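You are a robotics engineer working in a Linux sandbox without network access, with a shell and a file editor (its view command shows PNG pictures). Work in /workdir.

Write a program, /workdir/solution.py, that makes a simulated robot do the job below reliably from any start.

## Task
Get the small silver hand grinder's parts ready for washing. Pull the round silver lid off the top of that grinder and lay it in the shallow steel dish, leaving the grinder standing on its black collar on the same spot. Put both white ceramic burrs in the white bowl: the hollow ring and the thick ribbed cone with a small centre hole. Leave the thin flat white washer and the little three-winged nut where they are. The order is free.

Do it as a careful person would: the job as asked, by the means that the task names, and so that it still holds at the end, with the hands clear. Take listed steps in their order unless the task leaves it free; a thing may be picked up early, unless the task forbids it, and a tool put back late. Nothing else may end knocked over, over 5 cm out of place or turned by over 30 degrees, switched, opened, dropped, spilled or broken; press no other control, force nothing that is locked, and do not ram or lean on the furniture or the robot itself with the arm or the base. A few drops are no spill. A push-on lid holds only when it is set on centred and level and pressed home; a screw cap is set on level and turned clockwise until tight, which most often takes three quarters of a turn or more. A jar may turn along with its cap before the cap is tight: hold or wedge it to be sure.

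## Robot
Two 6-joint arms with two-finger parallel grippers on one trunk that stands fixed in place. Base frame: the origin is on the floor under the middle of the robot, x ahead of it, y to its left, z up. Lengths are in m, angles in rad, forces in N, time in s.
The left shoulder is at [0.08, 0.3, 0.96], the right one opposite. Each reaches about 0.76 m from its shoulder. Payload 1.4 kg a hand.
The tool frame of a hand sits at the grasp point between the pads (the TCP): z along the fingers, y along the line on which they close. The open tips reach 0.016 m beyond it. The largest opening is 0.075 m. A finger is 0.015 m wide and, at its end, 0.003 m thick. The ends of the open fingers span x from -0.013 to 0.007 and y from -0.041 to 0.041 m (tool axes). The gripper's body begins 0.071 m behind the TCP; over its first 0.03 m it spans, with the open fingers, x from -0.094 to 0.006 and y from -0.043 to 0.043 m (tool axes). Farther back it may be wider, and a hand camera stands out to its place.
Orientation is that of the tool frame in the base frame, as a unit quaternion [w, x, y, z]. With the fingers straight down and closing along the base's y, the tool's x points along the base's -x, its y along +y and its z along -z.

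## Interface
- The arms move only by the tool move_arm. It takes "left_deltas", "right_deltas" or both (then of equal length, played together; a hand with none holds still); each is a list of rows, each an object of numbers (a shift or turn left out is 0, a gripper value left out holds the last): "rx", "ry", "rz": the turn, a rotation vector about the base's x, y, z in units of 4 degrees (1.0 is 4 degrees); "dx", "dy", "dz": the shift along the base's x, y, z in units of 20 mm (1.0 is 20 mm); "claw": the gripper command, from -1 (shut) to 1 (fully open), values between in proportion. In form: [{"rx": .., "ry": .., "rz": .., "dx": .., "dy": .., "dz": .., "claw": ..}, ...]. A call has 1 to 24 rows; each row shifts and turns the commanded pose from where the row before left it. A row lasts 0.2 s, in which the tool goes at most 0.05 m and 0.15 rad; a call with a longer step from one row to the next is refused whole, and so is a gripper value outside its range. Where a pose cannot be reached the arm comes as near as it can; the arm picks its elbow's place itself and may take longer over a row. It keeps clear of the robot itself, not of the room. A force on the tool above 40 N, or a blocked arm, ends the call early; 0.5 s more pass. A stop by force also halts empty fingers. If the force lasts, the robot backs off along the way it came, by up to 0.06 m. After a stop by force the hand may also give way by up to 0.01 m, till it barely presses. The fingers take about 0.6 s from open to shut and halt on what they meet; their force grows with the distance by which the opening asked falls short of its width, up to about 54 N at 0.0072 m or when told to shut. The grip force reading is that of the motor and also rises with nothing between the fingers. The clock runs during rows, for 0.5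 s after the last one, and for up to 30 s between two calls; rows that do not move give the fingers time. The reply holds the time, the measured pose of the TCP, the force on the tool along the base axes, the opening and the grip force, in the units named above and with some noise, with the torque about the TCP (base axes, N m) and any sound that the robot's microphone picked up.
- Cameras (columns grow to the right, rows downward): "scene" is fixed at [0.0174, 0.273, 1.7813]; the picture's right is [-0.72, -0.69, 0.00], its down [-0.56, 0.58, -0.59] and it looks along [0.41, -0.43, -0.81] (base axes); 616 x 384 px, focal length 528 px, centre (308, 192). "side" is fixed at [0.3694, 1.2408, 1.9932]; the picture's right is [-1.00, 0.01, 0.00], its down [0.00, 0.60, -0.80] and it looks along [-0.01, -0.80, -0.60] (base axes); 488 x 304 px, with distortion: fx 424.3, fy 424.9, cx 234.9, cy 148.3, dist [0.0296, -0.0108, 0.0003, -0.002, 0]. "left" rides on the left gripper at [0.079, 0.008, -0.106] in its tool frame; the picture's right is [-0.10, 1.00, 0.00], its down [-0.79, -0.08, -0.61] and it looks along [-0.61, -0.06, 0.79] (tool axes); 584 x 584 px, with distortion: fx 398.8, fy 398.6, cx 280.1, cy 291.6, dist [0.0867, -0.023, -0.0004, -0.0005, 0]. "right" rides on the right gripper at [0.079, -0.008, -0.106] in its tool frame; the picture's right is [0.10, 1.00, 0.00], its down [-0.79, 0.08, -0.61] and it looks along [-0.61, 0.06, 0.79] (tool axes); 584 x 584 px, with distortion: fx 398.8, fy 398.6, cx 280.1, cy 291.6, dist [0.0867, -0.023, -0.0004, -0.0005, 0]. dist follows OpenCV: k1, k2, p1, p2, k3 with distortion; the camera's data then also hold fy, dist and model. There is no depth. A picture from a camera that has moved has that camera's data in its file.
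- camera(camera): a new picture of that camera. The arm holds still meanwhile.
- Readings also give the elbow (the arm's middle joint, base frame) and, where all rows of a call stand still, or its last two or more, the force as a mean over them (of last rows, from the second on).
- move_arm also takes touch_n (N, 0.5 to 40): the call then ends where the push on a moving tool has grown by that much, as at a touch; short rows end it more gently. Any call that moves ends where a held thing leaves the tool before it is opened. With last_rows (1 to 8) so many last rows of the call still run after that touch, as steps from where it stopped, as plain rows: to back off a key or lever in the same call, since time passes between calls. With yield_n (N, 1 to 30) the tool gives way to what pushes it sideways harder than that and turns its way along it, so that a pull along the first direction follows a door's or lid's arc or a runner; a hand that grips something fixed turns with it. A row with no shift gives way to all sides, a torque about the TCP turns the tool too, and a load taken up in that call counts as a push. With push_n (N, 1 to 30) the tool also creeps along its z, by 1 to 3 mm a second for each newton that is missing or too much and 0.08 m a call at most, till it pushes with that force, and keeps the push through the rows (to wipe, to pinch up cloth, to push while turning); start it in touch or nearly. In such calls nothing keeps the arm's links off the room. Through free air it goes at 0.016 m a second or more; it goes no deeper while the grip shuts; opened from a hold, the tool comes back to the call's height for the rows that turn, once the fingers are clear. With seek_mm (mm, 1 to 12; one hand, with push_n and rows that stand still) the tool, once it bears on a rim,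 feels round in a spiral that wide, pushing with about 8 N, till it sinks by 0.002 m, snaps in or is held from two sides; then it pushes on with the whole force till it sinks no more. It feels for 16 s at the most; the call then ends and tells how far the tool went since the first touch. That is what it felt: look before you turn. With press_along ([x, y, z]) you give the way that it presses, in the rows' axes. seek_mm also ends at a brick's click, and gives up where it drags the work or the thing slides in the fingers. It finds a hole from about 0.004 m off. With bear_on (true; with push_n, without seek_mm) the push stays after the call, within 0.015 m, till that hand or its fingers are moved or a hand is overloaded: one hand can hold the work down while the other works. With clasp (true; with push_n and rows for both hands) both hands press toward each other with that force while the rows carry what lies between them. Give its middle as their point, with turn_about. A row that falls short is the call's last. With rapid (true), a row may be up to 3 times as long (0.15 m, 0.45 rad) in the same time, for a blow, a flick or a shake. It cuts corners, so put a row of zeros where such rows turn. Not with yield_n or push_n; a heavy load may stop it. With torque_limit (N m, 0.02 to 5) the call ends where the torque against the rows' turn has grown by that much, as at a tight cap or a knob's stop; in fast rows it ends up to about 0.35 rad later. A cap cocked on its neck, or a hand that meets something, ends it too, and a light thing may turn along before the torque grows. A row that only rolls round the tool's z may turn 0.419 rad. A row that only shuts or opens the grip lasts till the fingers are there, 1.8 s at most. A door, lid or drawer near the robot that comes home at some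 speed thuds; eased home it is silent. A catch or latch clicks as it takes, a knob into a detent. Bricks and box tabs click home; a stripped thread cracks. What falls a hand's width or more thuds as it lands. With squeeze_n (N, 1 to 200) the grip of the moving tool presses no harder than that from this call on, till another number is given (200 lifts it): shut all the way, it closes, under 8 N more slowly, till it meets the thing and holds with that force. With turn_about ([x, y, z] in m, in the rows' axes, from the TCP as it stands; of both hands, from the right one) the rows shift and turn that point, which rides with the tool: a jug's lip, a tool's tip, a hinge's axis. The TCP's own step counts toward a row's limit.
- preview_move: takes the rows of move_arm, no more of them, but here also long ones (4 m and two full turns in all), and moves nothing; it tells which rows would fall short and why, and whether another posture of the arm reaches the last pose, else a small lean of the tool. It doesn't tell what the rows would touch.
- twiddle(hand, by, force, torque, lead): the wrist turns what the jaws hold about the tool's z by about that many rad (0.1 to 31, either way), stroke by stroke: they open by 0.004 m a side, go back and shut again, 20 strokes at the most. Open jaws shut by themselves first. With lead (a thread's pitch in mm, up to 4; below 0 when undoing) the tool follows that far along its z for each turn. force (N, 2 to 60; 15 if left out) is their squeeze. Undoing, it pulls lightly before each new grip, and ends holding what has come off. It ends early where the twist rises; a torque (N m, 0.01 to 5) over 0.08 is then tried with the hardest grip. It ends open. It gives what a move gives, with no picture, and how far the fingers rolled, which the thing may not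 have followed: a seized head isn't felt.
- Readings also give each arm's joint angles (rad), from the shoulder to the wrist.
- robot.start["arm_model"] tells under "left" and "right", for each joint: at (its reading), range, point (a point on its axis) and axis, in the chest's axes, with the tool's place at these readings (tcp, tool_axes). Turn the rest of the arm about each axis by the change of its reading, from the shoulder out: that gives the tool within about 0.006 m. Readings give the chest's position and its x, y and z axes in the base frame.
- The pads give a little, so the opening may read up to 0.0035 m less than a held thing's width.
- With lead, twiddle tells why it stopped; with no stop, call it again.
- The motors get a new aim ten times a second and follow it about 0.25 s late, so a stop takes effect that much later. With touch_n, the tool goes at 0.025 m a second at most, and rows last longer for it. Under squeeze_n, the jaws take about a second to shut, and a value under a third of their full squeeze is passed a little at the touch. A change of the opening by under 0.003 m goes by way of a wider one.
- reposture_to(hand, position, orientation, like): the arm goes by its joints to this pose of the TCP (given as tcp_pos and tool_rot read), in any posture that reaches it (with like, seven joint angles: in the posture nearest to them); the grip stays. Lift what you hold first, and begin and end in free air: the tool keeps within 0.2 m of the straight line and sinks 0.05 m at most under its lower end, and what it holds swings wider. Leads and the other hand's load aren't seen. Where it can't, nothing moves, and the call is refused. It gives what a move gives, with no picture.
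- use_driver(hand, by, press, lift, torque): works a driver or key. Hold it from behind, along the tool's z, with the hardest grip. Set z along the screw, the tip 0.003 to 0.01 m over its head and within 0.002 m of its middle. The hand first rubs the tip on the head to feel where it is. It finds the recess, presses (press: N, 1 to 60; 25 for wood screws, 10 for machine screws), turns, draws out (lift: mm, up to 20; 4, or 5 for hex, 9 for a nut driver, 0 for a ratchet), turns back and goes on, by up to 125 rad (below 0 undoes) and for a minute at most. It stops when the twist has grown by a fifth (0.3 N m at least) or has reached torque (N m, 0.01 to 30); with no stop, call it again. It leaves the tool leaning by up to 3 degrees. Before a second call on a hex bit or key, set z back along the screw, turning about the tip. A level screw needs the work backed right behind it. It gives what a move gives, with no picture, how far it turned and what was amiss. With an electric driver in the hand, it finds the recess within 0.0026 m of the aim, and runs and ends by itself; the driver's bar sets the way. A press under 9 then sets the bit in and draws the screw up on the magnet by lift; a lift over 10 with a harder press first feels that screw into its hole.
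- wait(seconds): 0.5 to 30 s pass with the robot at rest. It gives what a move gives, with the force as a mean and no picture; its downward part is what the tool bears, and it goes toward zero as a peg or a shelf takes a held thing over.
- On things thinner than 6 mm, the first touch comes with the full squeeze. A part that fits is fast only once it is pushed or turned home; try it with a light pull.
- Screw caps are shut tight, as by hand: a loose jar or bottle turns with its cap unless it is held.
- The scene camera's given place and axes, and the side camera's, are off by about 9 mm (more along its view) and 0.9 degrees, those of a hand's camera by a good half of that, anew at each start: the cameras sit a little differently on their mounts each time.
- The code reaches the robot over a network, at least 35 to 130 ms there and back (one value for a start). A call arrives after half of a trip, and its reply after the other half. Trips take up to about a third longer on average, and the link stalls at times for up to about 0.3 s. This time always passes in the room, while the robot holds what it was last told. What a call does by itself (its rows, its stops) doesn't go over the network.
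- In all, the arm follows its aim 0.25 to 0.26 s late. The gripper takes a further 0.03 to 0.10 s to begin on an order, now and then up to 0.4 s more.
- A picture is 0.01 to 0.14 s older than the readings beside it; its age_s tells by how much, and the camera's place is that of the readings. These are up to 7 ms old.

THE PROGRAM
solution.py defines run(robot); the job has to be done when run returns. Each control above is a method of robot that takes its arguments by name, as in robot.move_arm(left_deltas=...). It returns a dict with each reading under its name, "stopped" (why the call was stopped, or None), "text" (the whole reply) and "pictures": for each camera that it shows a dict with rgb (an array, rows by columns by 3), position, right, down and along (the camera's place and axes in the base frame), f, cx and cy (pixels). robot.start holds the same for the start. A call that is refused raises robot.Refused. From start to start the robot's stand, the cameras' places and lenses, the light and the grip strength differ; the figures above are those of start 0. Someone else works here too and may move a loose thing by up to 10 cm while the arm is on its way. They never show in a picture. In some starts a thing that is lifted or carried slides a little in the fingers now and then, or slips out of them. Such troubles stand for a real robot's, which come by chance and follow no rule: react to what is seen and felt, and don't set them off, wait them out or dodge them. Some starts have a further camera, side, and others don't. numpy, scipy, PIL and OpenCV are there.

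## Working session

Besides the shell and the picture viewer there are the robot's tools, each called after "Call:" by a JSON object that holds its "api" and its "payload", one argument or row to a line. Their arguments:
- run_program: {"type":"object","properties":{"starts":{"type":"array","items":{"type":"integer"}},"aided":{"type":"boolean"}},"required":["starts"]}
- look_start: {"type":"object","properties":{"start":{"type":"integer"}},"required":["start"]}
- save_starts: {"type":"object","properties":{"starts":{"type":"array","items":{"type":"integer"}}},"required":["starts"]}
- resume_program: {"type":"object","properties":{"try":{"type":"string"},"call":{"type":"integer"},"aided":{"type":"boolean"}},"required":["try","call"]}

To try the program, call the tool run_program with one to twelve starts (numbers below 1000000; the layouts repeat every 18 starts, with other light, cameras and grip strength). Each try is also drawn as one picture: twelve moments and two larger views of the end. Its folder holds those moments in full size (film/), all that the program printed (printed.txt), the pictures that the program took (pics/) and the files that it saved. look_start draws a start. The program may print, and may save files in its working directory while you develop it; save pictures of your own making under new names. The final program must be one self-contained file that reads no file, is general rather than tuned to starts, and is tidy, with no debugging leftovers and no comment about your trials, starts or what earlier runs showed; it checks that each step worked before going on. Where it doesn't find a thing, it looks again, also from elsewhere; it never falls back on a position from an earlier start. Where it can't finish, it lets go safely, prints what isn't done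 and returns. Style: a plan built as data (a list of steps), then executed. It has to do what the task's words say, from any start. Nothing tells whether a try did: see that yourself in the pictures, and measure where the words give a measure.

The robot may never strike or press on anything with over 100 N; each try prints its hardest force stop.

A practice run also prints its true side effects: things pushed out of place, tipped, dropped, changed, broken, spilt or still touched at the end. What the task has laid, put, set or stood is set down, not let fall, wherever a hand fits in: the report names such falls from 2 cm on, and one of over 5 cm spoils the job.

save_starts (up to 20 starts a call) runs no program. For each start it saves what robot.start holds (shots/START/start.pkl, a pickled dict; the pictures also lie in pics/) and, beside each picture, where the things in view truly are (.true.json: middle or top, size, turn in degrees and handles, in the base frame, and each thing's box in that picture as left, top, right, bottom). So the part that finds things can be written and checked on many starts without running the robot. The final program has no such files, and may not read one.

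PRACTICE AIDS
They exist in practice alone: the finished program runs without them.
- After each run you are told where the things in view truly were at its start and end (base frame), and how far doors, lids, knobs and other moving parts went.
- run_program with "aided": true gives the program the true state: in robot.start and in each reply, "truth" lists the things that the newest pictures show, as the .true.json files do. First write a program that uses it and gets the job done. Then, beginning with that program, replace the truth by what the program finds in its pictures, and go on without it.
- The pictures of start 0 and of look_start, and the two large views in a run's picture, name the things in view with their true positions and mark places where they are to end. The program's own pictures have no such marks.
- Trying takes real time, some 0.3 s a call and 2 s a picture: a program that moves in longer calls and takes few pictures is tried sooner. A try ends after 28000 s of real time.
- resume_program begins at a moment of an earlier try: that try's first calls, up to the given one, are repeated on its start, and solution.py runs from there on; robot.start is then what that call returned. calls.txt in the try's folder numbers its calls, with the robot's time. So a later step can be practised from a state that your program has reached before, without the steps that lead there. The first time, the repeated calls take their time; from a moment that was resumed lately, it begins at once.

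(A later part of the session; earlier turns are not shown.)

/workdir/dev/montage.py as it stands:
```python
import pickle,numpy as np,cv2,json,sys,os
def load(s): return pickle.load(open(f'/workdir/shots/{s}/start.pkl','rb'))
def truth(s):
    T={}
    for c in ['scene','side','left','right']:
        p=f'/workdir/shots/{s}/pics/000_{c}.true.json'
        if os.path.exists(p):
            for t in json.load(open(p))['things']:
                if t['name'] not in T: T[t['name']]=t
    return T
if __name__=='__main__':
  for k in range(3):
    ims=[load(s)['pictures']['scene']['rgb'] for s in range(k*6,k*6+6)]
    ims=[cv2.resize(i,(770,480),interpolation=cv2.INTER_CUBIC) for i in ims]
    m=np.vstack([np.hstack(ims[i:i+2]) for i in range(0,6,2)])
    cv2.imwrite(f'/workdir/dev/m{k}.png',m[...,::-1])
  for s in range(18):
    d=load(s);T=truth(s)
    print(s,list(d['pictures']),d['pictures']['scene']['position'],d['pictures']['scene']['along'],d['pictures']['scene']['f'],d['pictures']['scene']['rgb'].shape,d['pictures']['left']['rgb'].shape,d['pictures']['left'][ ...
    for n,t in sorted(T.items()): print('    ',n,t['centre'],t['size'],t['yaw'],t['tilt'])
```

View /workdir/dev/m0.png

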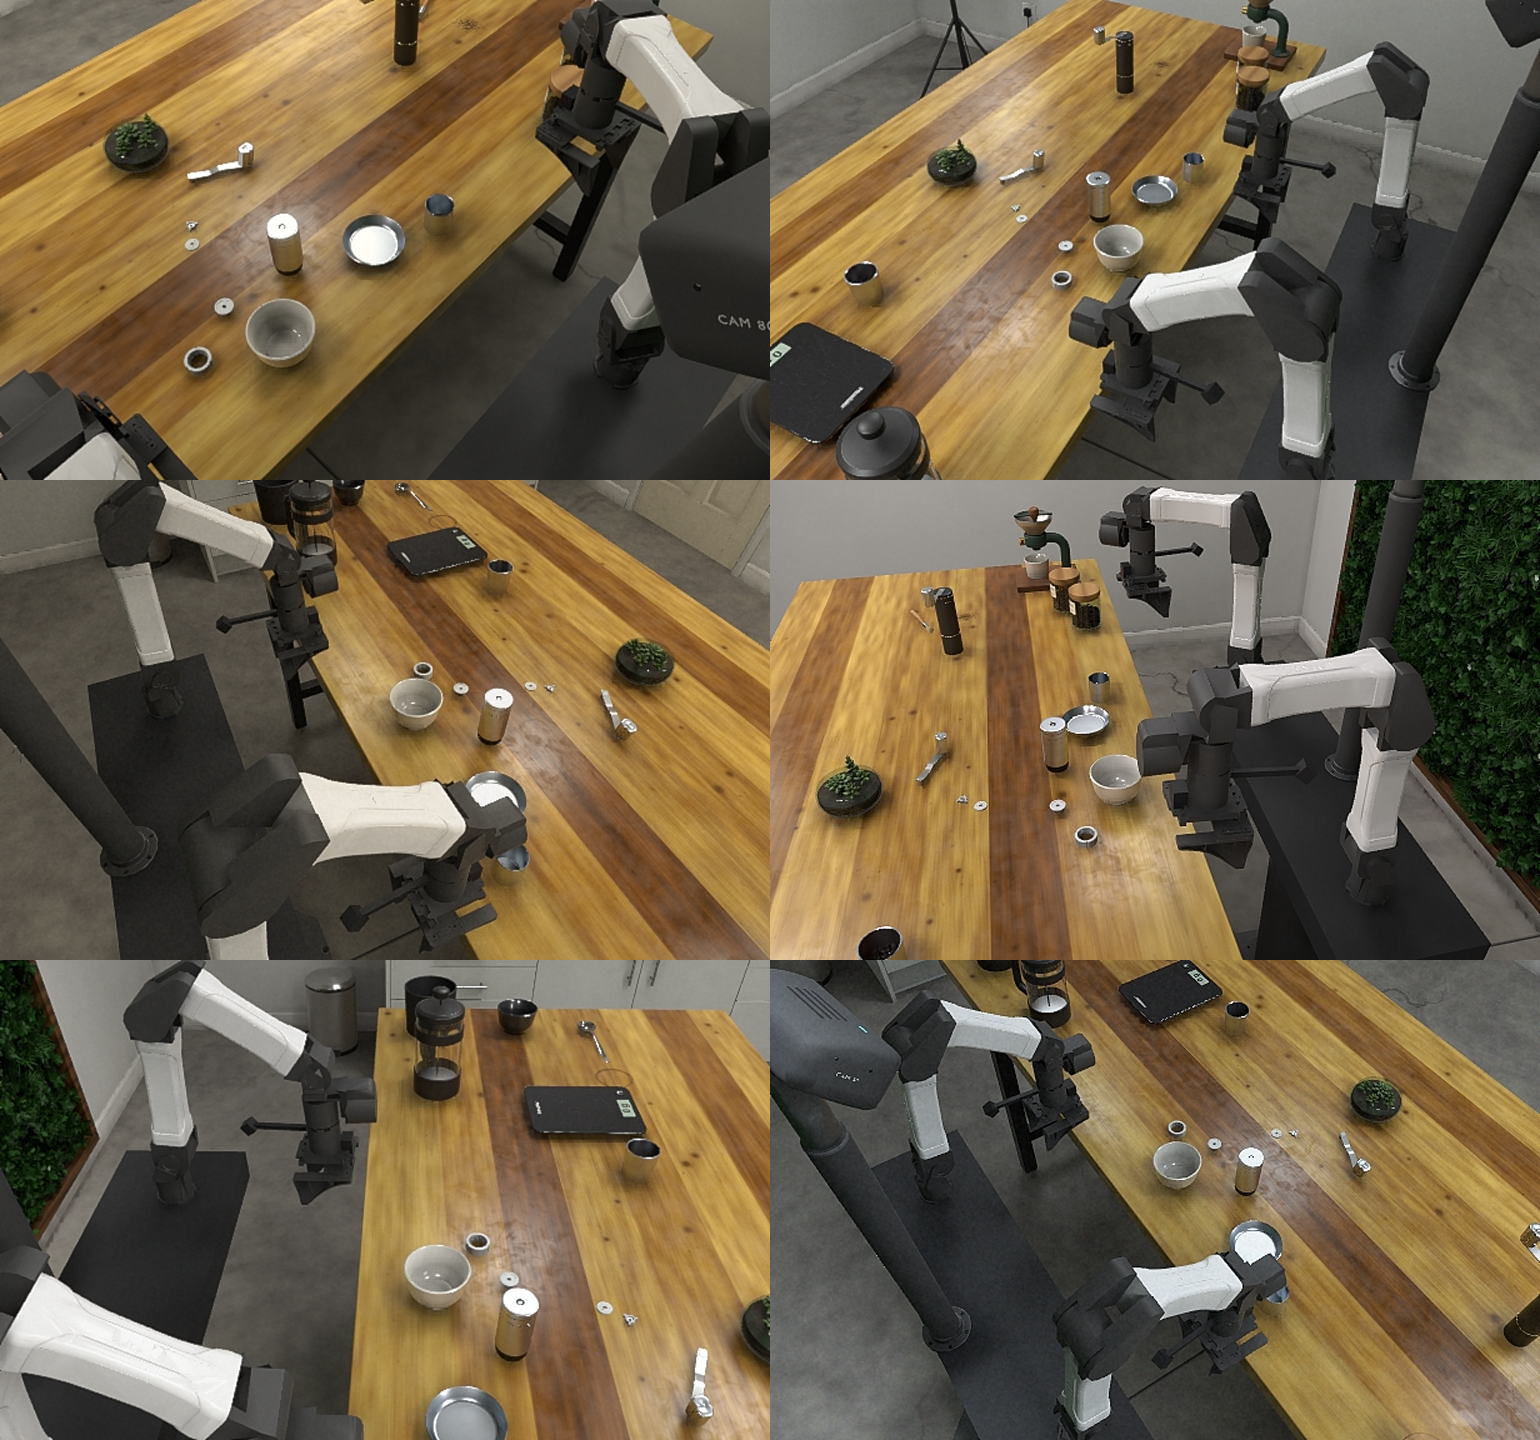

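View /workdir/dev/m1.png

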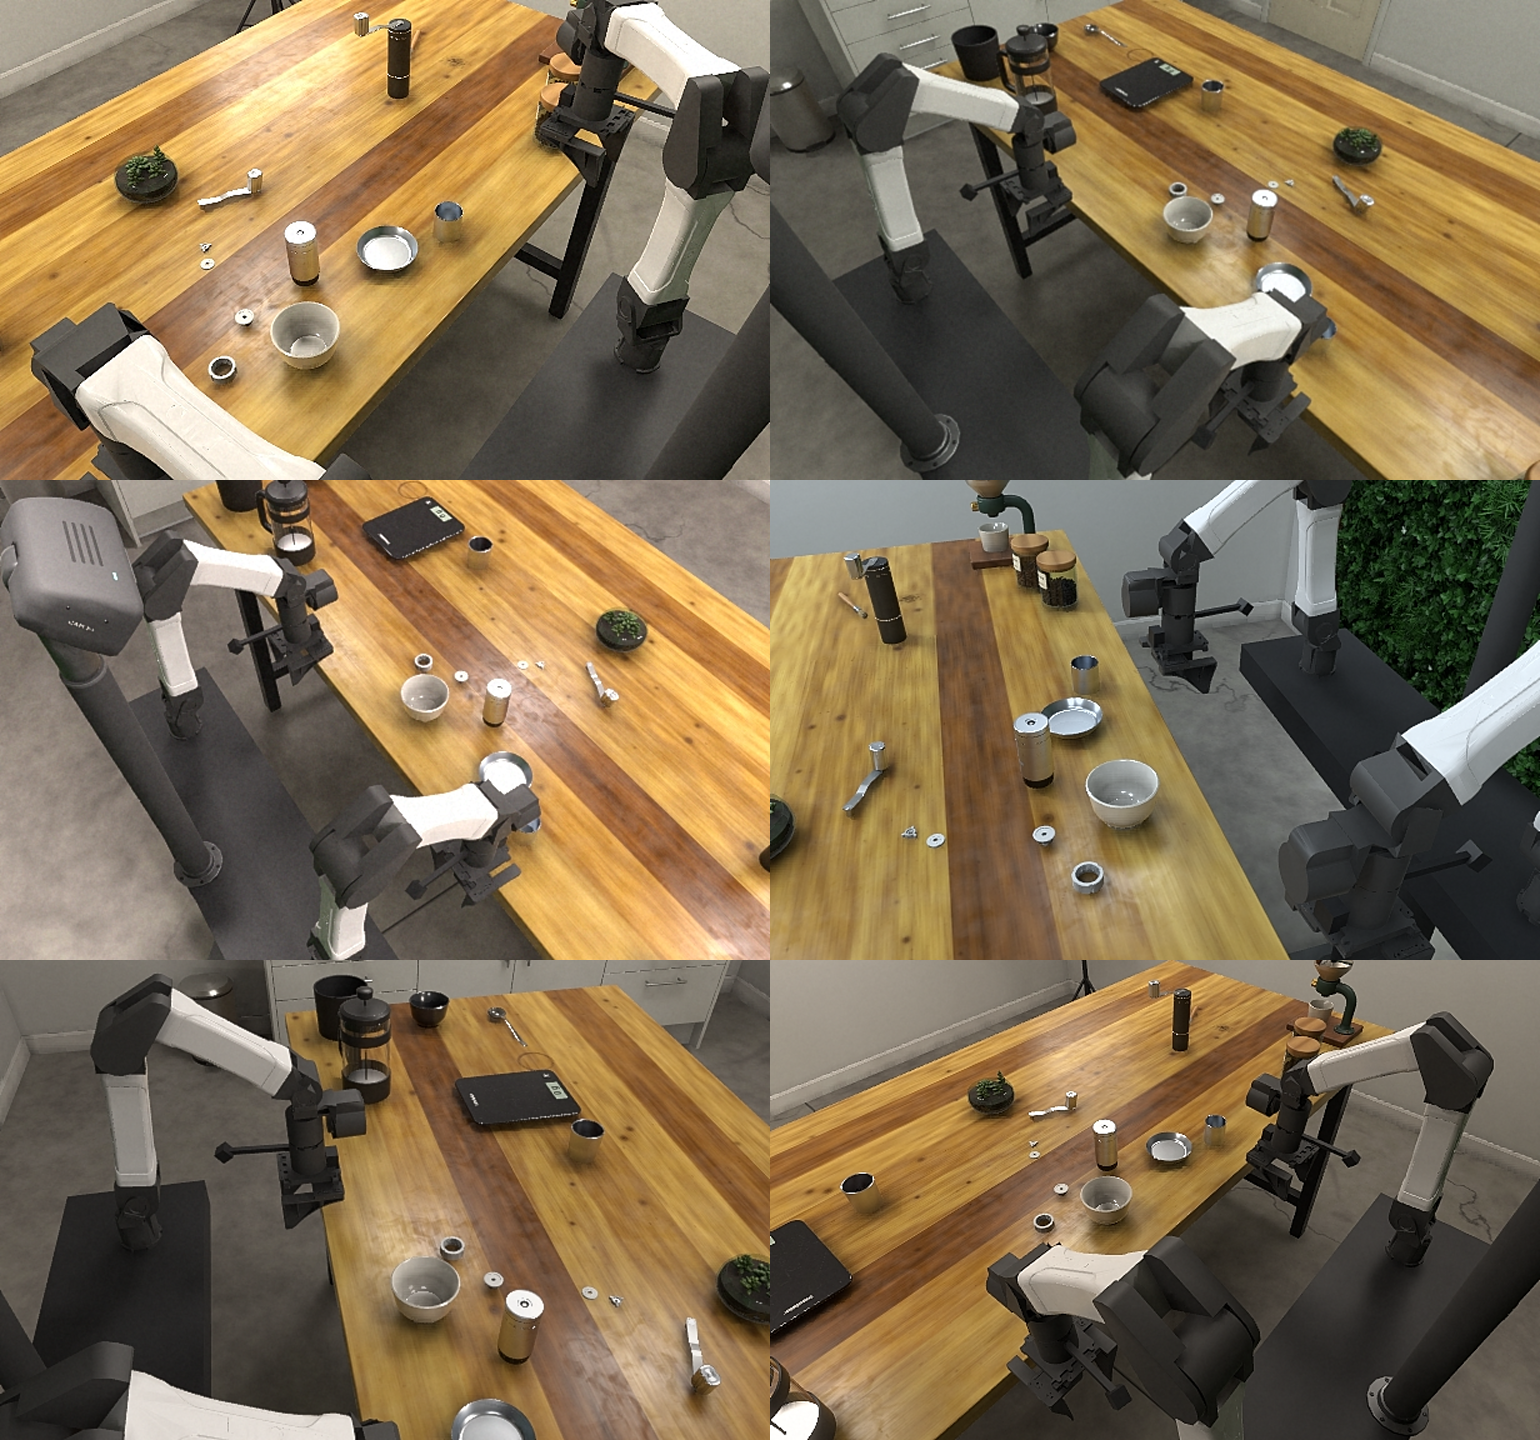

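View /workdir/dev/m2.png

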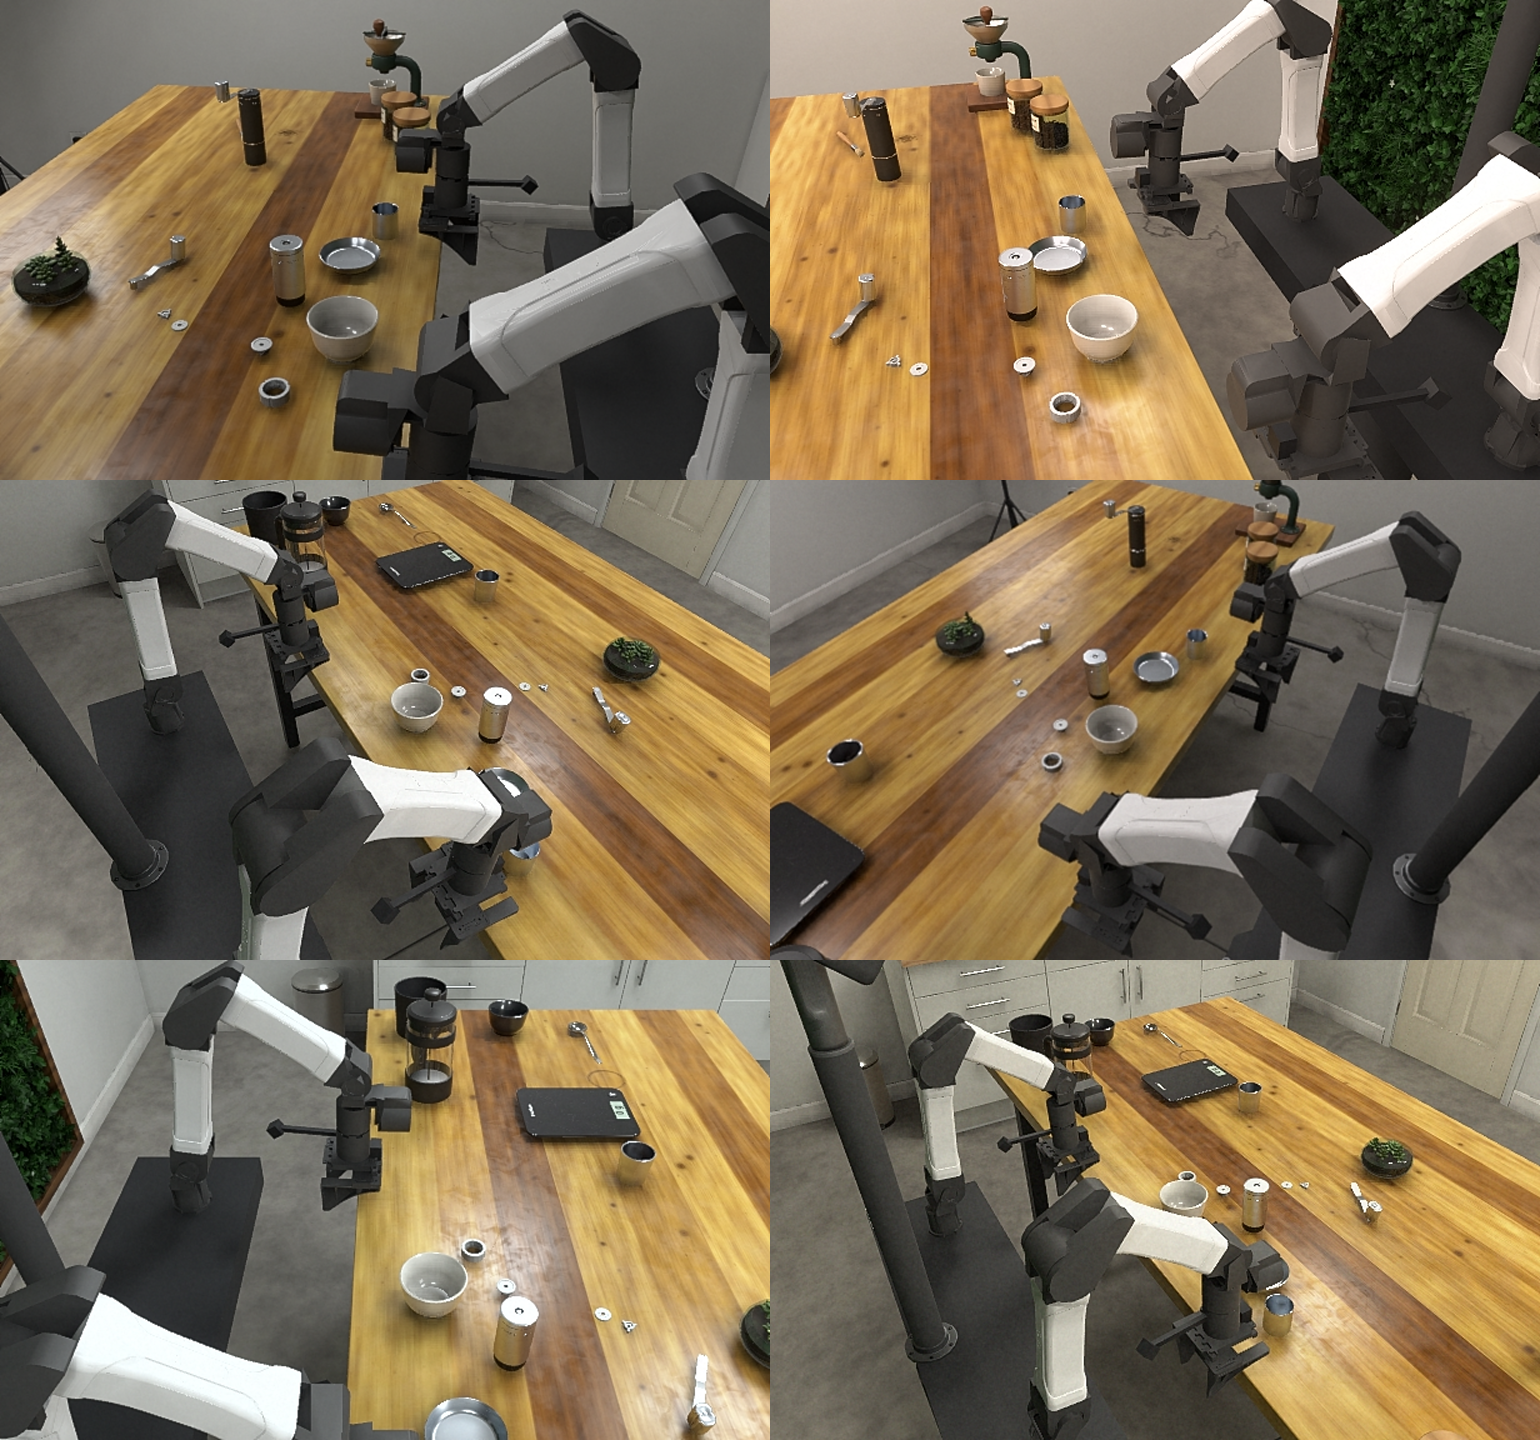

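```bash
cd /workdir; cat > dev/kin.py <<'E'
import numpy as np, pickle
from scipy.spatial.transform import Rotation as Rot
from scipy.optimize import least_squares
def rod(a,t):
    K=np.array([[0,-a[2],a[1]],[a[2],0,-a[0]],[-a[1],a[0],0]])
    return np.eye(3)+np.sin(t)*K+(1-np.cos(t))*K@K
class Arm:
    def __init__(s,start,hand):
        m=start['arm_model'][hand]; s.idx=[0,1,3,4,5,6]
        s.at=np.array(m['at'])[s.idx]; s.rng=np.array(m['range'])[s.idx]
        c=np.array(start['chest position'])
        s.pt=np.array(m['point'])[s.idx]+c; s.ax=np.array(m['axis'])[s.idx]; s.ax/=np.linalg.norm(s.ax,axis=1)[:,None]
        s.tcp=np.array(m['tcp'])+c; s.R=np.array(m['tool_axes']).T
    def fk(s,q,full=False):
        R=np.eye(3);t=np.zeros(3);P=[];A=[]
        for p,a,d in zip(s.pt,s.ax,q-s.at):
            P.append(R@p+t);A.append(R@a)
            Q=rod(a,d); t=R@(p-Q@p)+t; R=R@Q
        if full: return R@s.tcp+t,R@s.R,np.array(P),np.array(A)
        return R@s.tcp+t,R@s.R
    def ik(s,p,R,q0=None):
        q=s.at.copy() if q0 is None else q0.copy()
        for i in range(100):
            t,Q,P,A=s.fk(q,True)
            e=np.r_[p-t,0.2*Rot.from_matrix(R@Q.T).as_rotvec()]
            if np.linalg.norm(e)<1e-4: break
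            J=np.vstack([np.cross(A,t-P).T,0.2*A.T])
            dq=np.linalg.solve(J.T@J+1e-4*np.eye(6),J.T@e)
            dq*=min(1,0.3/np.abs(dq).max())
            q=np.clip(q+dq,s.rng[:,0],s.rng[:,1])
        return q,np.linalg.norm(e)
def tool(yaw,pitch,roll=0):
    D=np.diag([-1.,1,-1])
    return rod([0,0,1],np.radians(yaw))@rod([0,1,0],-np.radians(pitch))@D@rod([0,0,1],np.radians(roll))
if __name__=='__main__':
    st=pickle.load(open('/workdir/shots/1/start.pkl','rb'))
    for hand,name,p in [('left','cone',(0.64,0.05,0.912)),('right','cone',(0.64,0.05,0.912)),('left','ring',(0.6,0.13,0.912)),('left','bowl',(0.53,0.03,0.92)),('right','bowl',(0.53,0.03,0.92)),('right','lid',(0.63,-0.07,1.003)),('right','lid+',(0.63,-0.07,1.04)),('left','lid',(0.63,-0.07,1.003)),('left','body',(0.63,-0.07,0.96)),('right','body',(0.63,-0.07,0.96)),('right','dish',(0.56,-0.19,0.915))]:
        A=Arm(st,hand)
        for dx in (0,-0.05,-0.1):
            out=[]
            for yaw in range(-90,91,15):
                ok=[pi for pi in range(0,95,5) if A.ik(np.array(p)+[dx,0,0],tool(yaw,pi))[1]<1e-3]
                if ok: out.append(f'{yaw}:{min(ok)}')
            print(hand,name,dx,' '.join(out))
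E
python3 dev/kin.py
```

```text
left cone 0 -90:85 -75:60 -60:50 -45:45 -30:45 -15:45 0:45 15:50 30:65 45:85
left cone -0.05 -90:60 -75:45 -60:35 -45:35 -30:30 -15:35 0:35 15:40 30:50 45:80
left cone -0.1 -90:35 -75:25 -60:25 -45:25 -30:20 -15:25 0:25 15:25 30:30 45:50
right cone 0 -15:70 0:60 15:55 30:55 45:55 60:60 75:70 90:90
right cone -0.05 -30:80 -15:60 0:50 15:45 30:45 45:45 60:45 75:55 90:70
right cone -0.1 -30:70 -15:45 0:40 15:35 30:35 45:35 60:35 75:40 90:50
left ring 0 -90:80 -75:40 -60:35 -45:30 -30:30 -15:30 0:30 15:30 30:35 45:45
left ring -0.05 -90:30 -75:20 -60:20 -45:20 -30:15 -15:15 0:20 15:20 30:20 45:25
left ring -0.1 -90:0 -75:5 -60:5 -45:5 -30:5 -15:5 0:5 15:5 30:5 45:5 60:0 75:0 90:0
left bowl 0 -90:35 -75:30 -60:25 -45:25 -30:25 -15:25 0:25 15:30 30:35
left bowl -0.05 -90:15 -75:15 -60:15 -45:15 -30:15 -15:15 0:15 15:15 30:15 45:25
left bowl -0.1 -90:0 -75:5 -60:5 -45:5 -30:5 -15:5 0:5 15:5 30:0 45:0 60:0 75:0
right bowl 0 -30:60 -15:40 0:35 15:30 30:30 45:30 60:30 75:35 90:45
right bowl -0.05 -30:40 -15:30 0:25 15:20 30:20 45:20 60:20 75:25 90:25
right bowl -0.1 -75:0 -30:15 -15:15 0:15 15:15 30:15 45:15 60:15 75:15 90:15
right lid 0 -45:85 -30:65 -15:55 0:50 15:50 30:50 45:50 60:55 75:70 90:85
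right lid -0.05 -45:80 -30:55 -15:45 0:40 15:40 30:40 45:40 60:45 75:50 90:75
right lid -0.1 -45:70 -30:40 -15:35 0:30 15:30 30:30 45:30 60:30 75:35 90:50
right lid+ 0 -45:90 -30:70 -15:60 0:55 15:50 30:50 45:55 60:60 75:70 90:90
right lid+ -0.05 -45:85 -30:60 -15:50 0:45 15:45 30:45 45:45 60:50 75:60 90:80
right lid+ -0.1 -45:85 -30:50 -15:40 0:35 15:35 30:35 45:35 60:40 75:45 90:60
left lid 0 -75:75 -60:65 -45:65 -30:60 -15:65 0:70 15:80
left lid -0.05 -90:75 -75:65 -60:55 -45:55 -30:50 -15:55 0:60 15:70 30:90
left lid -0.1 -90:60 -75:50 -60:45 -45:45 -30:45 -15:45 0:50 15:65 30:85
left body 0 -90:90 -75:70 -60:65 -45:60 -30:60 -15:60 0:65 15:80
left body -0.05 -90:70 -75:60 -60:50 -45:50 -30:50 -15:50 0:55 15:65 30:85
left body -0.1 -90:55 -75:45 -60:40 -45:40 -30:40 -15:40 0:45 15:55 30:80
right body 0 -45:85 -30:60 -15:50 0:45 15:45 30:45 45:45 60:50 75:60 90:85
right body -0.05 -45:75 -30:45 -15:40 0:35 15:35 30:35 45:35 60:40 75:45 90:65
right body -0.1 -45:50 -30:30 -15:25 0:25 15:25 30:25 45:25 60:25 75:30 90:40
right dish 0 -60:25 -45:20 -30:15 -15:15 0:15 15:15 30:15 45:15 60:20 75:20 90:40
right dish -0.05 -90:0 -75:0 -60:0 -45:0 -30:5 -15:5 0:5 15:5 30:5 45:5 60:5 75:0 90:0
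right dish -0.1 -90:0 -75:0 -60:0 -45:0 -30:0 -15:0 0:0 15:0 30:0 45:0 60:0 75:0 90:0
```

```bash
cd /workdir; python3 - <<'E'
import sys; sys.path.insert(0,'dev')
from montage import *
a=load(9)['pictures']['scene']['rgb'];b=load(12)['pictures']['scene']['rgb'];c=load(13)['pictures']['scene']['rgb'];d=load(3)['pictures']['scene']['rgb']
def up(i,k): return cv2.resize(i,None,fx=k,fy=k,interpolation=cv2.INTER_CUBIC)
m=np.vstack([np.hstack([up(a[50:200,270:420],4),up(b[60:210,300:450],4)]),np.hstack([up(c[190:340,170:320],4),up(b[170:320,180:330],4)])])
cv2.imwrite('dev/z.png',m[...,::-1])
E
```

```text
(no output)
```

View /workdir/dev/z.png

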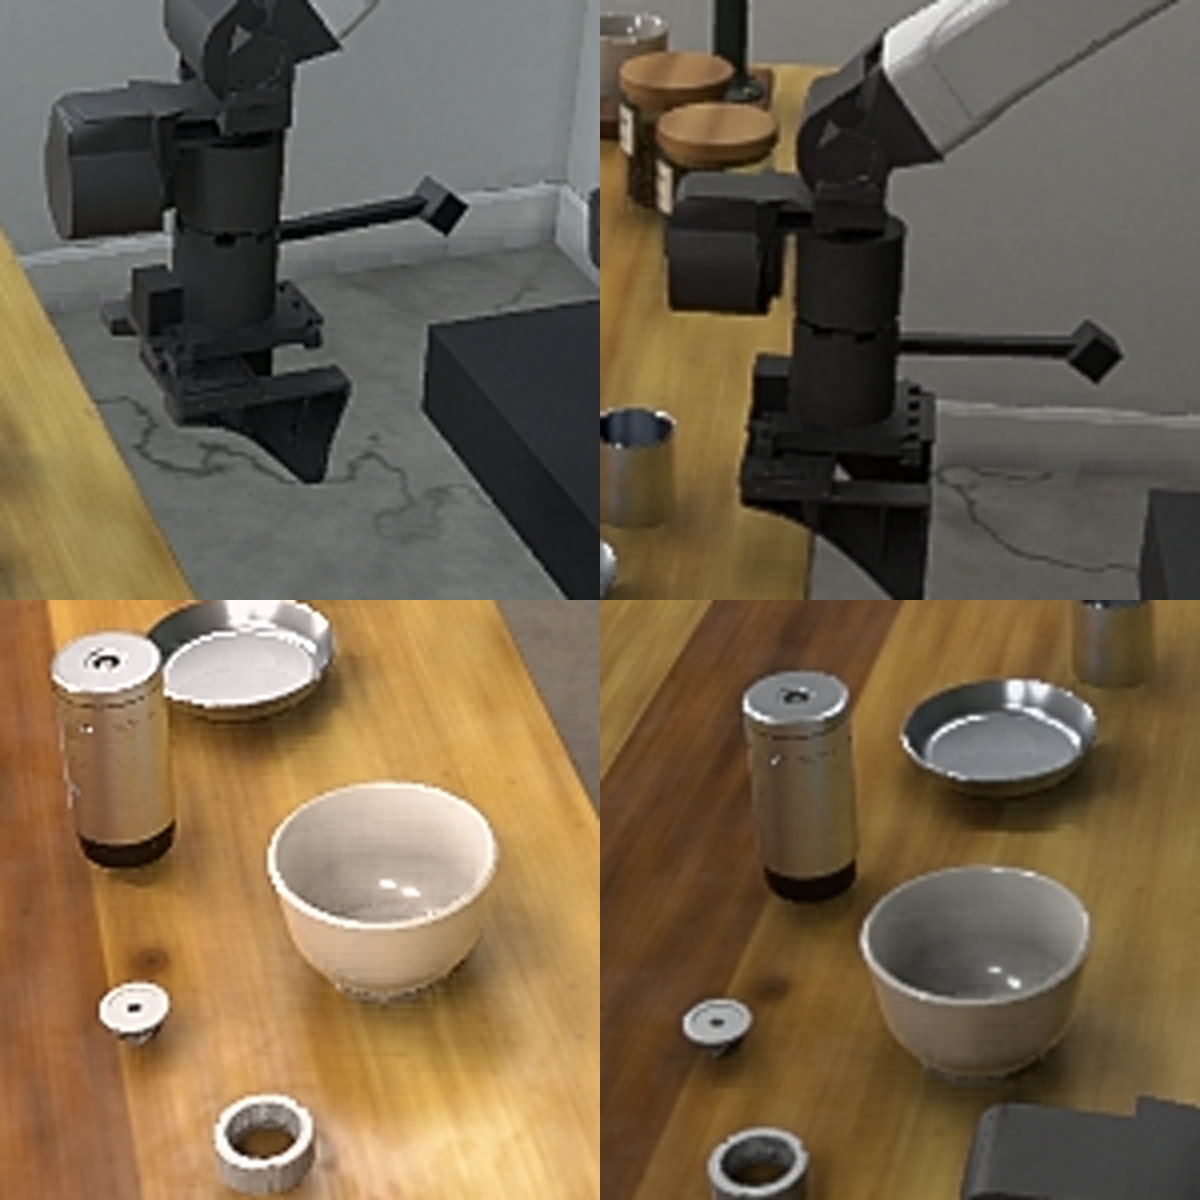

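```bash
cd /workdir; cat > dev/base.py <<'E'
import numpy as np, cv2, pickle, time, os
from scipy.spatial.transform import Rotation as Rot
def rod(a,t):
    K=np.array([[0,-a[2],a[1]],[a[2],0,-a[0]],[-a[1],a[0],0]])
    return np.eye(3)+np.sin(t)*K+(1-np.cos(t))*K@K
def tool(yaw,pitch,roll=0):
    D=np.diag([-1.,1,-1])
    return rod([0,0,1],np.radians(yaw))@rod([0,1,0],-np.radians(pitch))@D@rod([0,0,1],np.radians(roll))
def qmat(q): return Rot.from_quat([q[1],q[2],q[3],q[0]]).as_matrix()
np.set_printoptions(precision=4,suppress=True,linewidth=200)
class H:
    def __init__(s,robot,name):
        s.r=robot;s.n=name;s.last=robot.start
        s.p=np.array(robot.start[name+'_tcp_pos']);s.R=qmat(robot.start[name+'_tool_rot'])
    def pose(s): return np.array(s.last[s.n+'_tcp_pos']),qmat(s.last[s.n+'_tool_rot'])
    def rows(s,p,R,step=0.03,claw=None):
        d=np.array(p)-s.p; w=Rot.from_matrix(R@s.R.T).as_rotvec()
        n=int(max(1,np.ceil(np.linalg.norm(d)/step),np.ceil(np.linalg.norm(w)/0.1)))
        row=dict(zip(('dx','dy','dz','rx','ry','rz'),map(float,np.r_[d/n/0.02,w/n/np.radians(4)])))
        if claw is not None: row['claw']=claw
        s.p=np.array(p,float);s.R=R
        return [dict(row) for _ in range(n)]
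    def send(s,rows,tag='',**kw):
        for i in range(0,len(rows),24):
            s.last=s.r.move_arm(**{s.n+'_deltas':rows[i:i+24]},**kw)
            if s.last['stopped']: break
        s.show(tag)
        return s.last
    def show(s,tag=''):
        p,R=s.pose();L=s.last
        print(tag,s.n,'t',L['time_s'],'p',p,'err',np.round((p-s.p)*1e3,1),np.round(np.degrees(Rot.from_matrix(R@s.R.T).as_rotvec()),1),'F',L[s.n+'_wrist_force'],'w',L[s.n+'_gripper_width'],L[s.n+'_gripper_force'],L['stopped'],list(L.get('pictures',{})))
    def go(s,p,R=None,tag='',step=0.03,claw=None,**kw):
        return s.send(s.rows(p,s.R if R is None else R,step,claw),tag,**kw)
    def claw(s,c,**kw): return s.send([{'claw':c}],'claw',**kw)
E
cat dev/base.py > solution.py; cat >> solution.py <<'E'
def run(robot):
    print(os.getcwd(), os.listdir('.'), os.path.exists('/workdir/dev'))
    L,Rt=H(robot,'left'),H(robot,'right')
    T={t['name']:t for t in robot.start['truth']}
    log=[robot.start]
    def pic(c):
        r=robot.camera(camera=c); log.append(r); return r
    g=np.array(T['small coffee grinder']['centre']); ox=g[0]-0.63
    for h in (L,Rt):
        h.go(h.p+[0,0,0.0],tag='zero'); h.go(h.p+[0,0,0.0],tag='zero')
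        h.go([h.p[0],h.p[1],1.05],tool(0,10),tag='up')
    print(L.last['text'])
    pic('scene')
    L.go([0.40+ox,0.2,1.12],tool(-30,30),tag='a'); r=pic('left'); print(r['text'])
    L.go([0.52+ox,0.13,1.06],tool(-30,35),tag='a'); pic('left')
    L.go([0.58+ox,0.13,1.0],tool(-15,40),tag='a'); pic('left')
    L.go([0.59+ox,0.13,0.95],tool(-15,40),tag='a'); pic('left')
    L.claw(0);pic('left');L.claw(-1);pic('left');L.claw(1)
    L.go([0.62+ox,0.07,0.99],tool(-35,50),tag='a'); pic('left')
    L.go([0.63+ox,0.06,0.96],tool(-35,50),tag='a'); pic('left');pic('scene')
    L.go([0.60+ox,0.08,1.05],tool(-35,50),tag='a');
    Rt.go([0.42+ox,-0.22,1.12],tool(30,30),tag='a'); pic('right')
    Rt.go([0.52+ox,-0.15,1.10],tool(40,45),tag='a'); pic('right')
    L.go([0.45+ox,0.2,1.1],tool(-35,35),tag='a');
    Rt.go([0.59+ox,-0.09,1.06],tool(22,55),tag='a'); pic('right'); pic('scene'); pic('left')
    pickle.dump(log,open('log.pkl','wb'))
E
```

```text
(no output)
```

Call:
{"api": "run_program", "payload": {
  "starts": [9],
  "aided": true
}}

```text
start 9: the program ran to its end; ended at 30 s after 35 calls; force stops 0; side effects: none; picture: runs/002_start9/film.png
truly, at the start (base frame, m): small coffee grinder middle [0.63, -0.07, 0.961], turned 90.0 degrees; small grinder cone burr middle [0.64, 0.05, 0.908], turned 90.0 degrees; white cupping bowl middle [0.53, 0.03, 0.929], turned 90.0 degrees; small grinder ring burr middle [0.6, 0.13, 0.907], turned 90.0 degrees; small grinder catch cup middle [0.515, -0.296, 0.926], turned 90.0 degrees; steel parts dish middle [0.56, -0.19, 0.912], turned 90.0 degrees; dark roast jar middle [0.5, -0.64, 0.947], turned 90.0 degrees; coffee press middle [0.54, 0.63, 0.986], turned 110.0 degrees; dark roast jar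 lid middle [0.5, -0.64, 0.996], turned 90.0 degrees; small grinder lid middle [0.63, -0.07, 1.0], turned 90.0 degrees; plunger middle [0.549, 0.605, 1.023], turned 110.0 degrees
truly, at the end (base frame, m): small coffee grinder middle [0.63, -0.07, 0.961], turned 90.0 degrees; small grinder cone burr middle [0.64, 0.05, 0.908], turned 90.0 degrees; white cupping bowl middle [0.53, 0.03, 0.929], turned 90.0 degrees; small grinder ring burr middle [0.6, 0.13, 0.907], turned 90.0 degrees; small grinder lid middle [0.63, -0.07, 1.0], turned 90.0 degrees; steel parts dish middle [0.56, -0.19, 0.912], turned 90.0 degrees; small grinder catch cup middle [0.515, -0.296, 0.926], turned 90.0 degrees; small grinder click washer middle [0.775, 0.008, 0.902], turned 105.0 degrees; small grinder adjustment nut middle [0.805, -0.012, 0.903], turned 130.0 degrees; small grinder crank knob middle [0.848, -0.169, 0.923], turned to -0.0 degrees (shut 0.0, open 360.0); small grinder crank handle middle [0.867, -0.121, 0.902], turned -112.0 degrees; plunger middle [0.549, 0.605, 1.023], turned 110.0 degrees; glass succulent planter middle [1.0, -0.05, 0.942], turned 90.0 degrees
truly, parts that move: small grinder crank knob turns from 0 (shut) to 360 (open) degrees: -0 at the start, -0 to -0 on the way, -0 at the end
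-0.1] F [-3.7, 0.2, -5.5] w 0.075 0.1 None []
time_s: 3.6
left_tcp_pos: [0.3033, 0.2991, 1.0467]
left_tool_rot: [0.081, -0.001, 0.997, -0.001]
left_wrist_force: [-2.5, 1.6, -3.6]
left_moment: [-0.04, -0.11, -0.12]
left_gripper_width: 0.075
left_gripper_force: 0.0
left_joint angles: [0.003, -0.058, 0.0, 1.599, 1.438, 1.569, 0.003]
left_elbow: [0.0651, 0.2999, 1.2239]
right_tcp_pos: [0.3063, -0.302, 0.8847]
right_tool_rot: [0.002, 0.0, 1.0, -0.003]
right_wrist_force: [-0.2, 0.4, -0.4]
right_moment: [0.0, 0.0, 0.0]
right_gripper_width: 0.075
right_gripper_force: 0.0
right_joint angles: [-0.003, 0.138, 0.0, 2.065, 0.934, 1.576, -0.005]
right_elbow: [0.116, -0.2999, 1.221]
left joints allow a turn about the tool's z of: [2.094, -2.094]
chest position: [-0.0002, 0.0001, 0.9599]
chest axes: [[1.0, 0.0, 0.0], [0.0, 1.0, 0.0], [0.0, 0.0, 1.0]]
a left t 9.3 p [0.3993 0.2023 1.1191] err [-0.7  2.3 -0.9] [0.  0.5 0.8] F [2.0, -0.3, 2.2] w 0.075 0.1 None []
taken
a left t 11.3 p [0.52   0.1325 1.0618] err [0.  2.5 1.8] [ 0.2  0.5 -0.1] F [-7.6, 3.2, -5.6] w 0.075 0.1 None []
a left t 12.7 p [0.5787 0.13   1.0094] err [-1.3  0.   9.4] [-0.3 -0.2 -0.5] F [-3.1, 1.0, 0.4] w 0.075 0.1 None []
a left t 13.9 p [0.591  0.1288 0.9583] err [ 1.  -1.2  8.3] [-0.3 -0.5 -0.2] F [-0.2, -0.3, 1.7] w 0.075 0.0 None []
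claw left t 15.1 p [0.5907 0.1289 0.9565] err [ 0.7 -1.1  6.5] [-0.3 -0.3 -0.1] F [1.0, 0.0, 1.2] w 0.0381 0.1 None []
claw left t 16.4 p [0.5907 0.1291 0.9564] err [ 0.7 -0.9  6.4] [-0.3 -0.3 -0.1] F [0.1, 0.1, 1.9] w 0.0 46.0 None []
claw left t 17.9 p [0.5908 0.1293 0.9563] err [ 0.8 -0.7  6.3] [-0.3 -0.3 -0.1] F [-1.2, 0.3, 0.1] w 0.075 0.1 None []
a left t 19.3 p [0.6187 0.0731 0.9956] err [-1.3  3.1  5.6] [-0.2 -0.2  0.8] F [-2.1, 1.0, 0.2] w 0.075 0.1 None []
a left t 20.5 p [0.6296 0.0614 0.9708] err [-0.4  1.4 10.8] [-0.3 -0.8  0.2] F [5.0, -0.9, 3.0] w 0.075 0.1 None []
a left t 22.3 p [0.6006 0.0768 1.0381] err [  0.6  -3.2 -11.9] [0.2 0.8 0.2] F [-1.6, -0.7, -3.0] w 0.075 0.0 None []
a right t 24.3 p [ 0.4169 -0.2225  1.1195] err [-3.1 -2.5 -0.5] [-0.2  0.2 -0.9] F [-6.0, -1.3, -6.6] w 0.075 0.1 None []
a right t 26.3 p [ 0.5189 -0.1531  1.1013] err [-1.1 -3.1  1.3] [ 0.   0.4 -0.7] F [-9.6, -2.3, -7.0] w 0.075 0.1 None []
a left t 28.5 p [0.4523 0.1968 1.0986] err [ 2.3 -3.2 -1.4] [-0.  -0.1  0.1] F [-1.4, 0.0, -1.7] w 0.075 0.0 None []
a right t 29.9 p [ 0.5864 -0.0925  1.065 ] err [-3.6 -2.5  5. ] [ 0.4 -0.5  0.4] F [-5.8, -2.9, -2.5] w 0.075 0.1 None []
```

```bash
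cd /workdir; ls runs/*; ls runs/002_start9/pics; head -12 runs/002_start9/printed.txt | cut -c1-250; head -5 runs/002_start9/calls.txt | cut -c1-300
```

```text
calls.txt
film
film.png
log.pkl
pics
printed.txt
solution.py
000_left.json
000_left.png
000_right.json
000_right.png
000_scene.json
000_scene.png
000_side.json
000_side.png
008_scene.json
008_scene.png
010_left.json
010_left.png
012_left.json
012_left.png
015_left.json
015_left.png
017_left.json
017_left.png
019_left.json
019_left.png
021_left.json
021_left.png
025_left.json
025_left.png
027_left.json
027_left.png
028_scene.json
028_scene.png
031_right.json
031_right.png
034_right.json
034_right.png
037_right.json
037_right.png
038_scene.json
038_scene.png
039_left.json
039_left.png
/workdir/runs/002_start9 ['.link', 'solution.py', 'printed.txt', 'pics'] True
zero left t 0.8 p [0.3058 0.3005 0.8851] err [0.  0.1 0. ] [-0.   0.   0.1] F [-0.4, 0.7, 0.0] w 0.075 0.1 None []
zero left t 1.7 p [0.3058 0.3005 0.8851] err [0.  0.1 0. ] [-0.   0.   0.1] F [0.6, -0.1, -0.1] w 0.075 0.1 None []
up left t 3.6 p [0.3033 0.2991 1.0467] err [-2.5 -1.3 -3.3] [-0.1  0.7  0.1] F [-2.5, 1.6, -3.6] w 0.075 0.0 None []
zero right t 4.4 p [ 0.3063 -0.3019  0.8847] err [ 0.  -0.1  0. ] [ 0.  -0.  -0.1] F [-1.4, -0.1, -0.2] w 0.075 0.1 None []
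zero right t 5.3 p [ 0.3063 -0.3019  0.8847] err [ 0.  -0.1  0. ] [ 0.  -0.  -0.1] F [-0.5, -0.4, 0.4] w 0.075 0.0 None []
up right t 7.1 p [ 0.3066 -0.3019  1.0446] err [ 0.3 -0.1 -5.4] [ 0.   0.1 -0.1] F [-3.7, 0.2, -5.5] w 0.075 0.1 None []
time_s: 3.6
left_tcp_pos: [0.3033, 0.2991, 1.0467]
left_tool_rot: [0.081, -0.001, 0.997, -0.001]
left_wrist_force: [-2.5, 1.6, -3.6]
left_moment: [-0.04, -0.11, -0.12]
1 0.8 s move_arm
2 1.7 s move_arm
3 3.6 s move_arm
4 4.4 s move_arm
5 5.3 s move_arm
```

View /workdir/runs/002_start9/film.png

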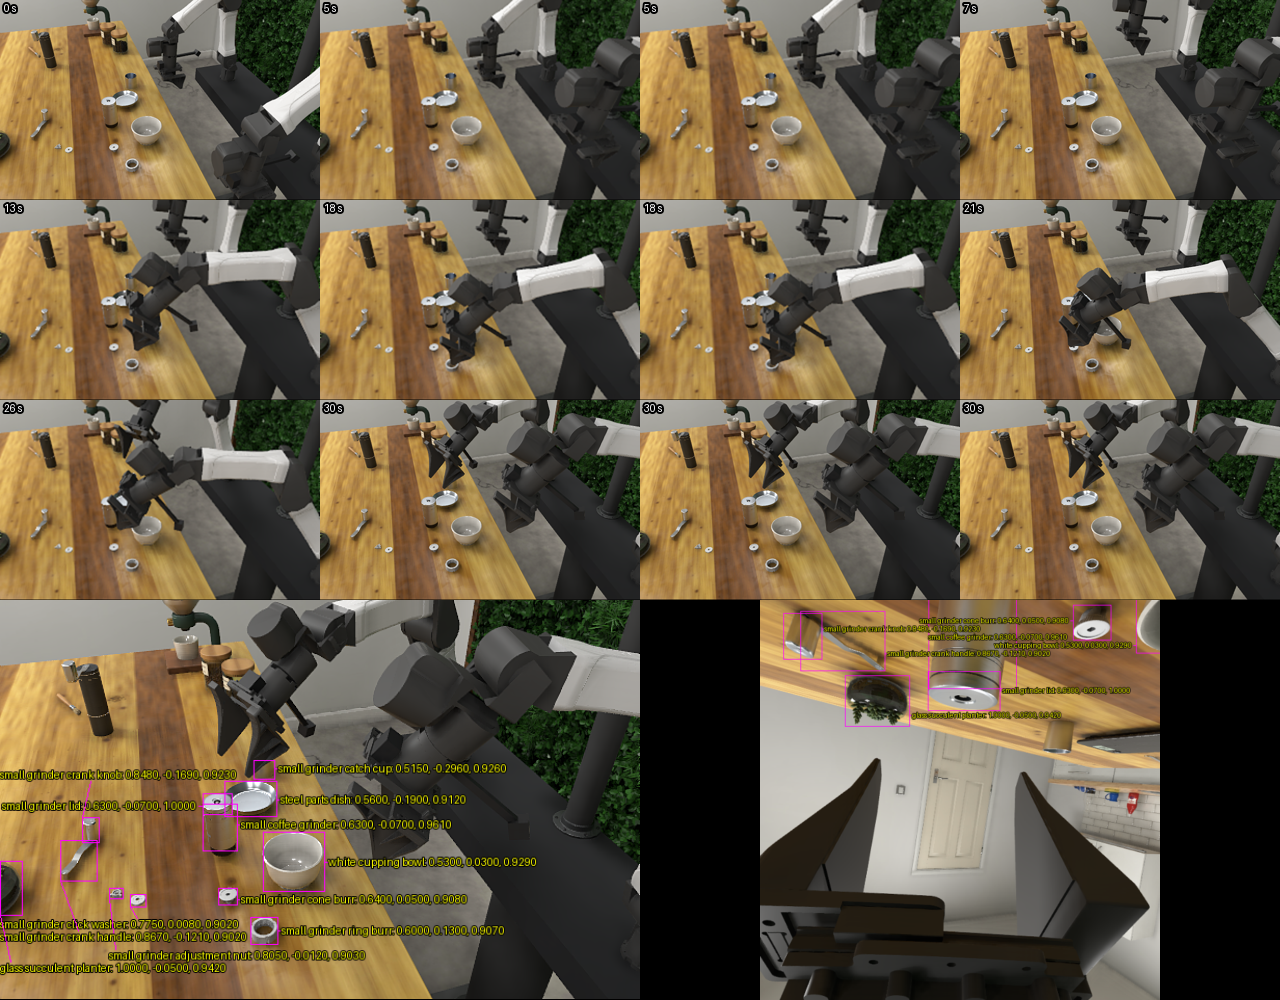

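```bash
cd /workdir; cat > dev/sheet.py <<'E'
import sys,cv2,numpy as np,glob,os
def sheet(files,out,cols=3,w=500,rot=True):
    ims=[]
    for f in files:
        i=cv2.imread(f) if isinstance(f,str) else f
        if rot and i.shape[0]==i.shape[1]: i=np.ascontiguousarray(i[::-1,::-1])
        h=int(i.shape[0]*w/i.shape[1]); i=cv2.resize(i,(w,h),interpolation=cv2.INTER_AREA if w<i.shape[1] else cv2.INTER_CUBIC)
        if isinstance(f,str): cv2.putText(i,os.path.basename(f),(4,14),0,0.5,(0,255,255),1)
        ims.append(i)
    rows=[]
    for k in range(0,len(ims),cols):
        r=ims[k:k+cols];H=max(i.shape[0] for i in r)
        r=[np.pad(i,((0,H-i.shape[0]),(0,0),(0,0))) for i in r]
        r=np.hstack(r); rows.append(np.pad(r,((0,0),(0,cols*w-r.shape[1]),(0,0))))
    cv2.imwrite(out,np.vstack(rows))
if __name__=='__main__':
    d=sys.argv[1]; cols=int(sys.argv[2]); w=int(sys.argv[3])
    fs=[f for n in sys.argv[4:] for f in sorted(glob.glob(f'/workdir/runs/{d}*/pics/{n}*.png'))]
    sheet(fs,'/workdir/dev/z.png',cols,w)
E
python3 dev/sheet.py 002 3 500 010 012 015 017 021 025 027 031 034
```

```text
(no output)
```

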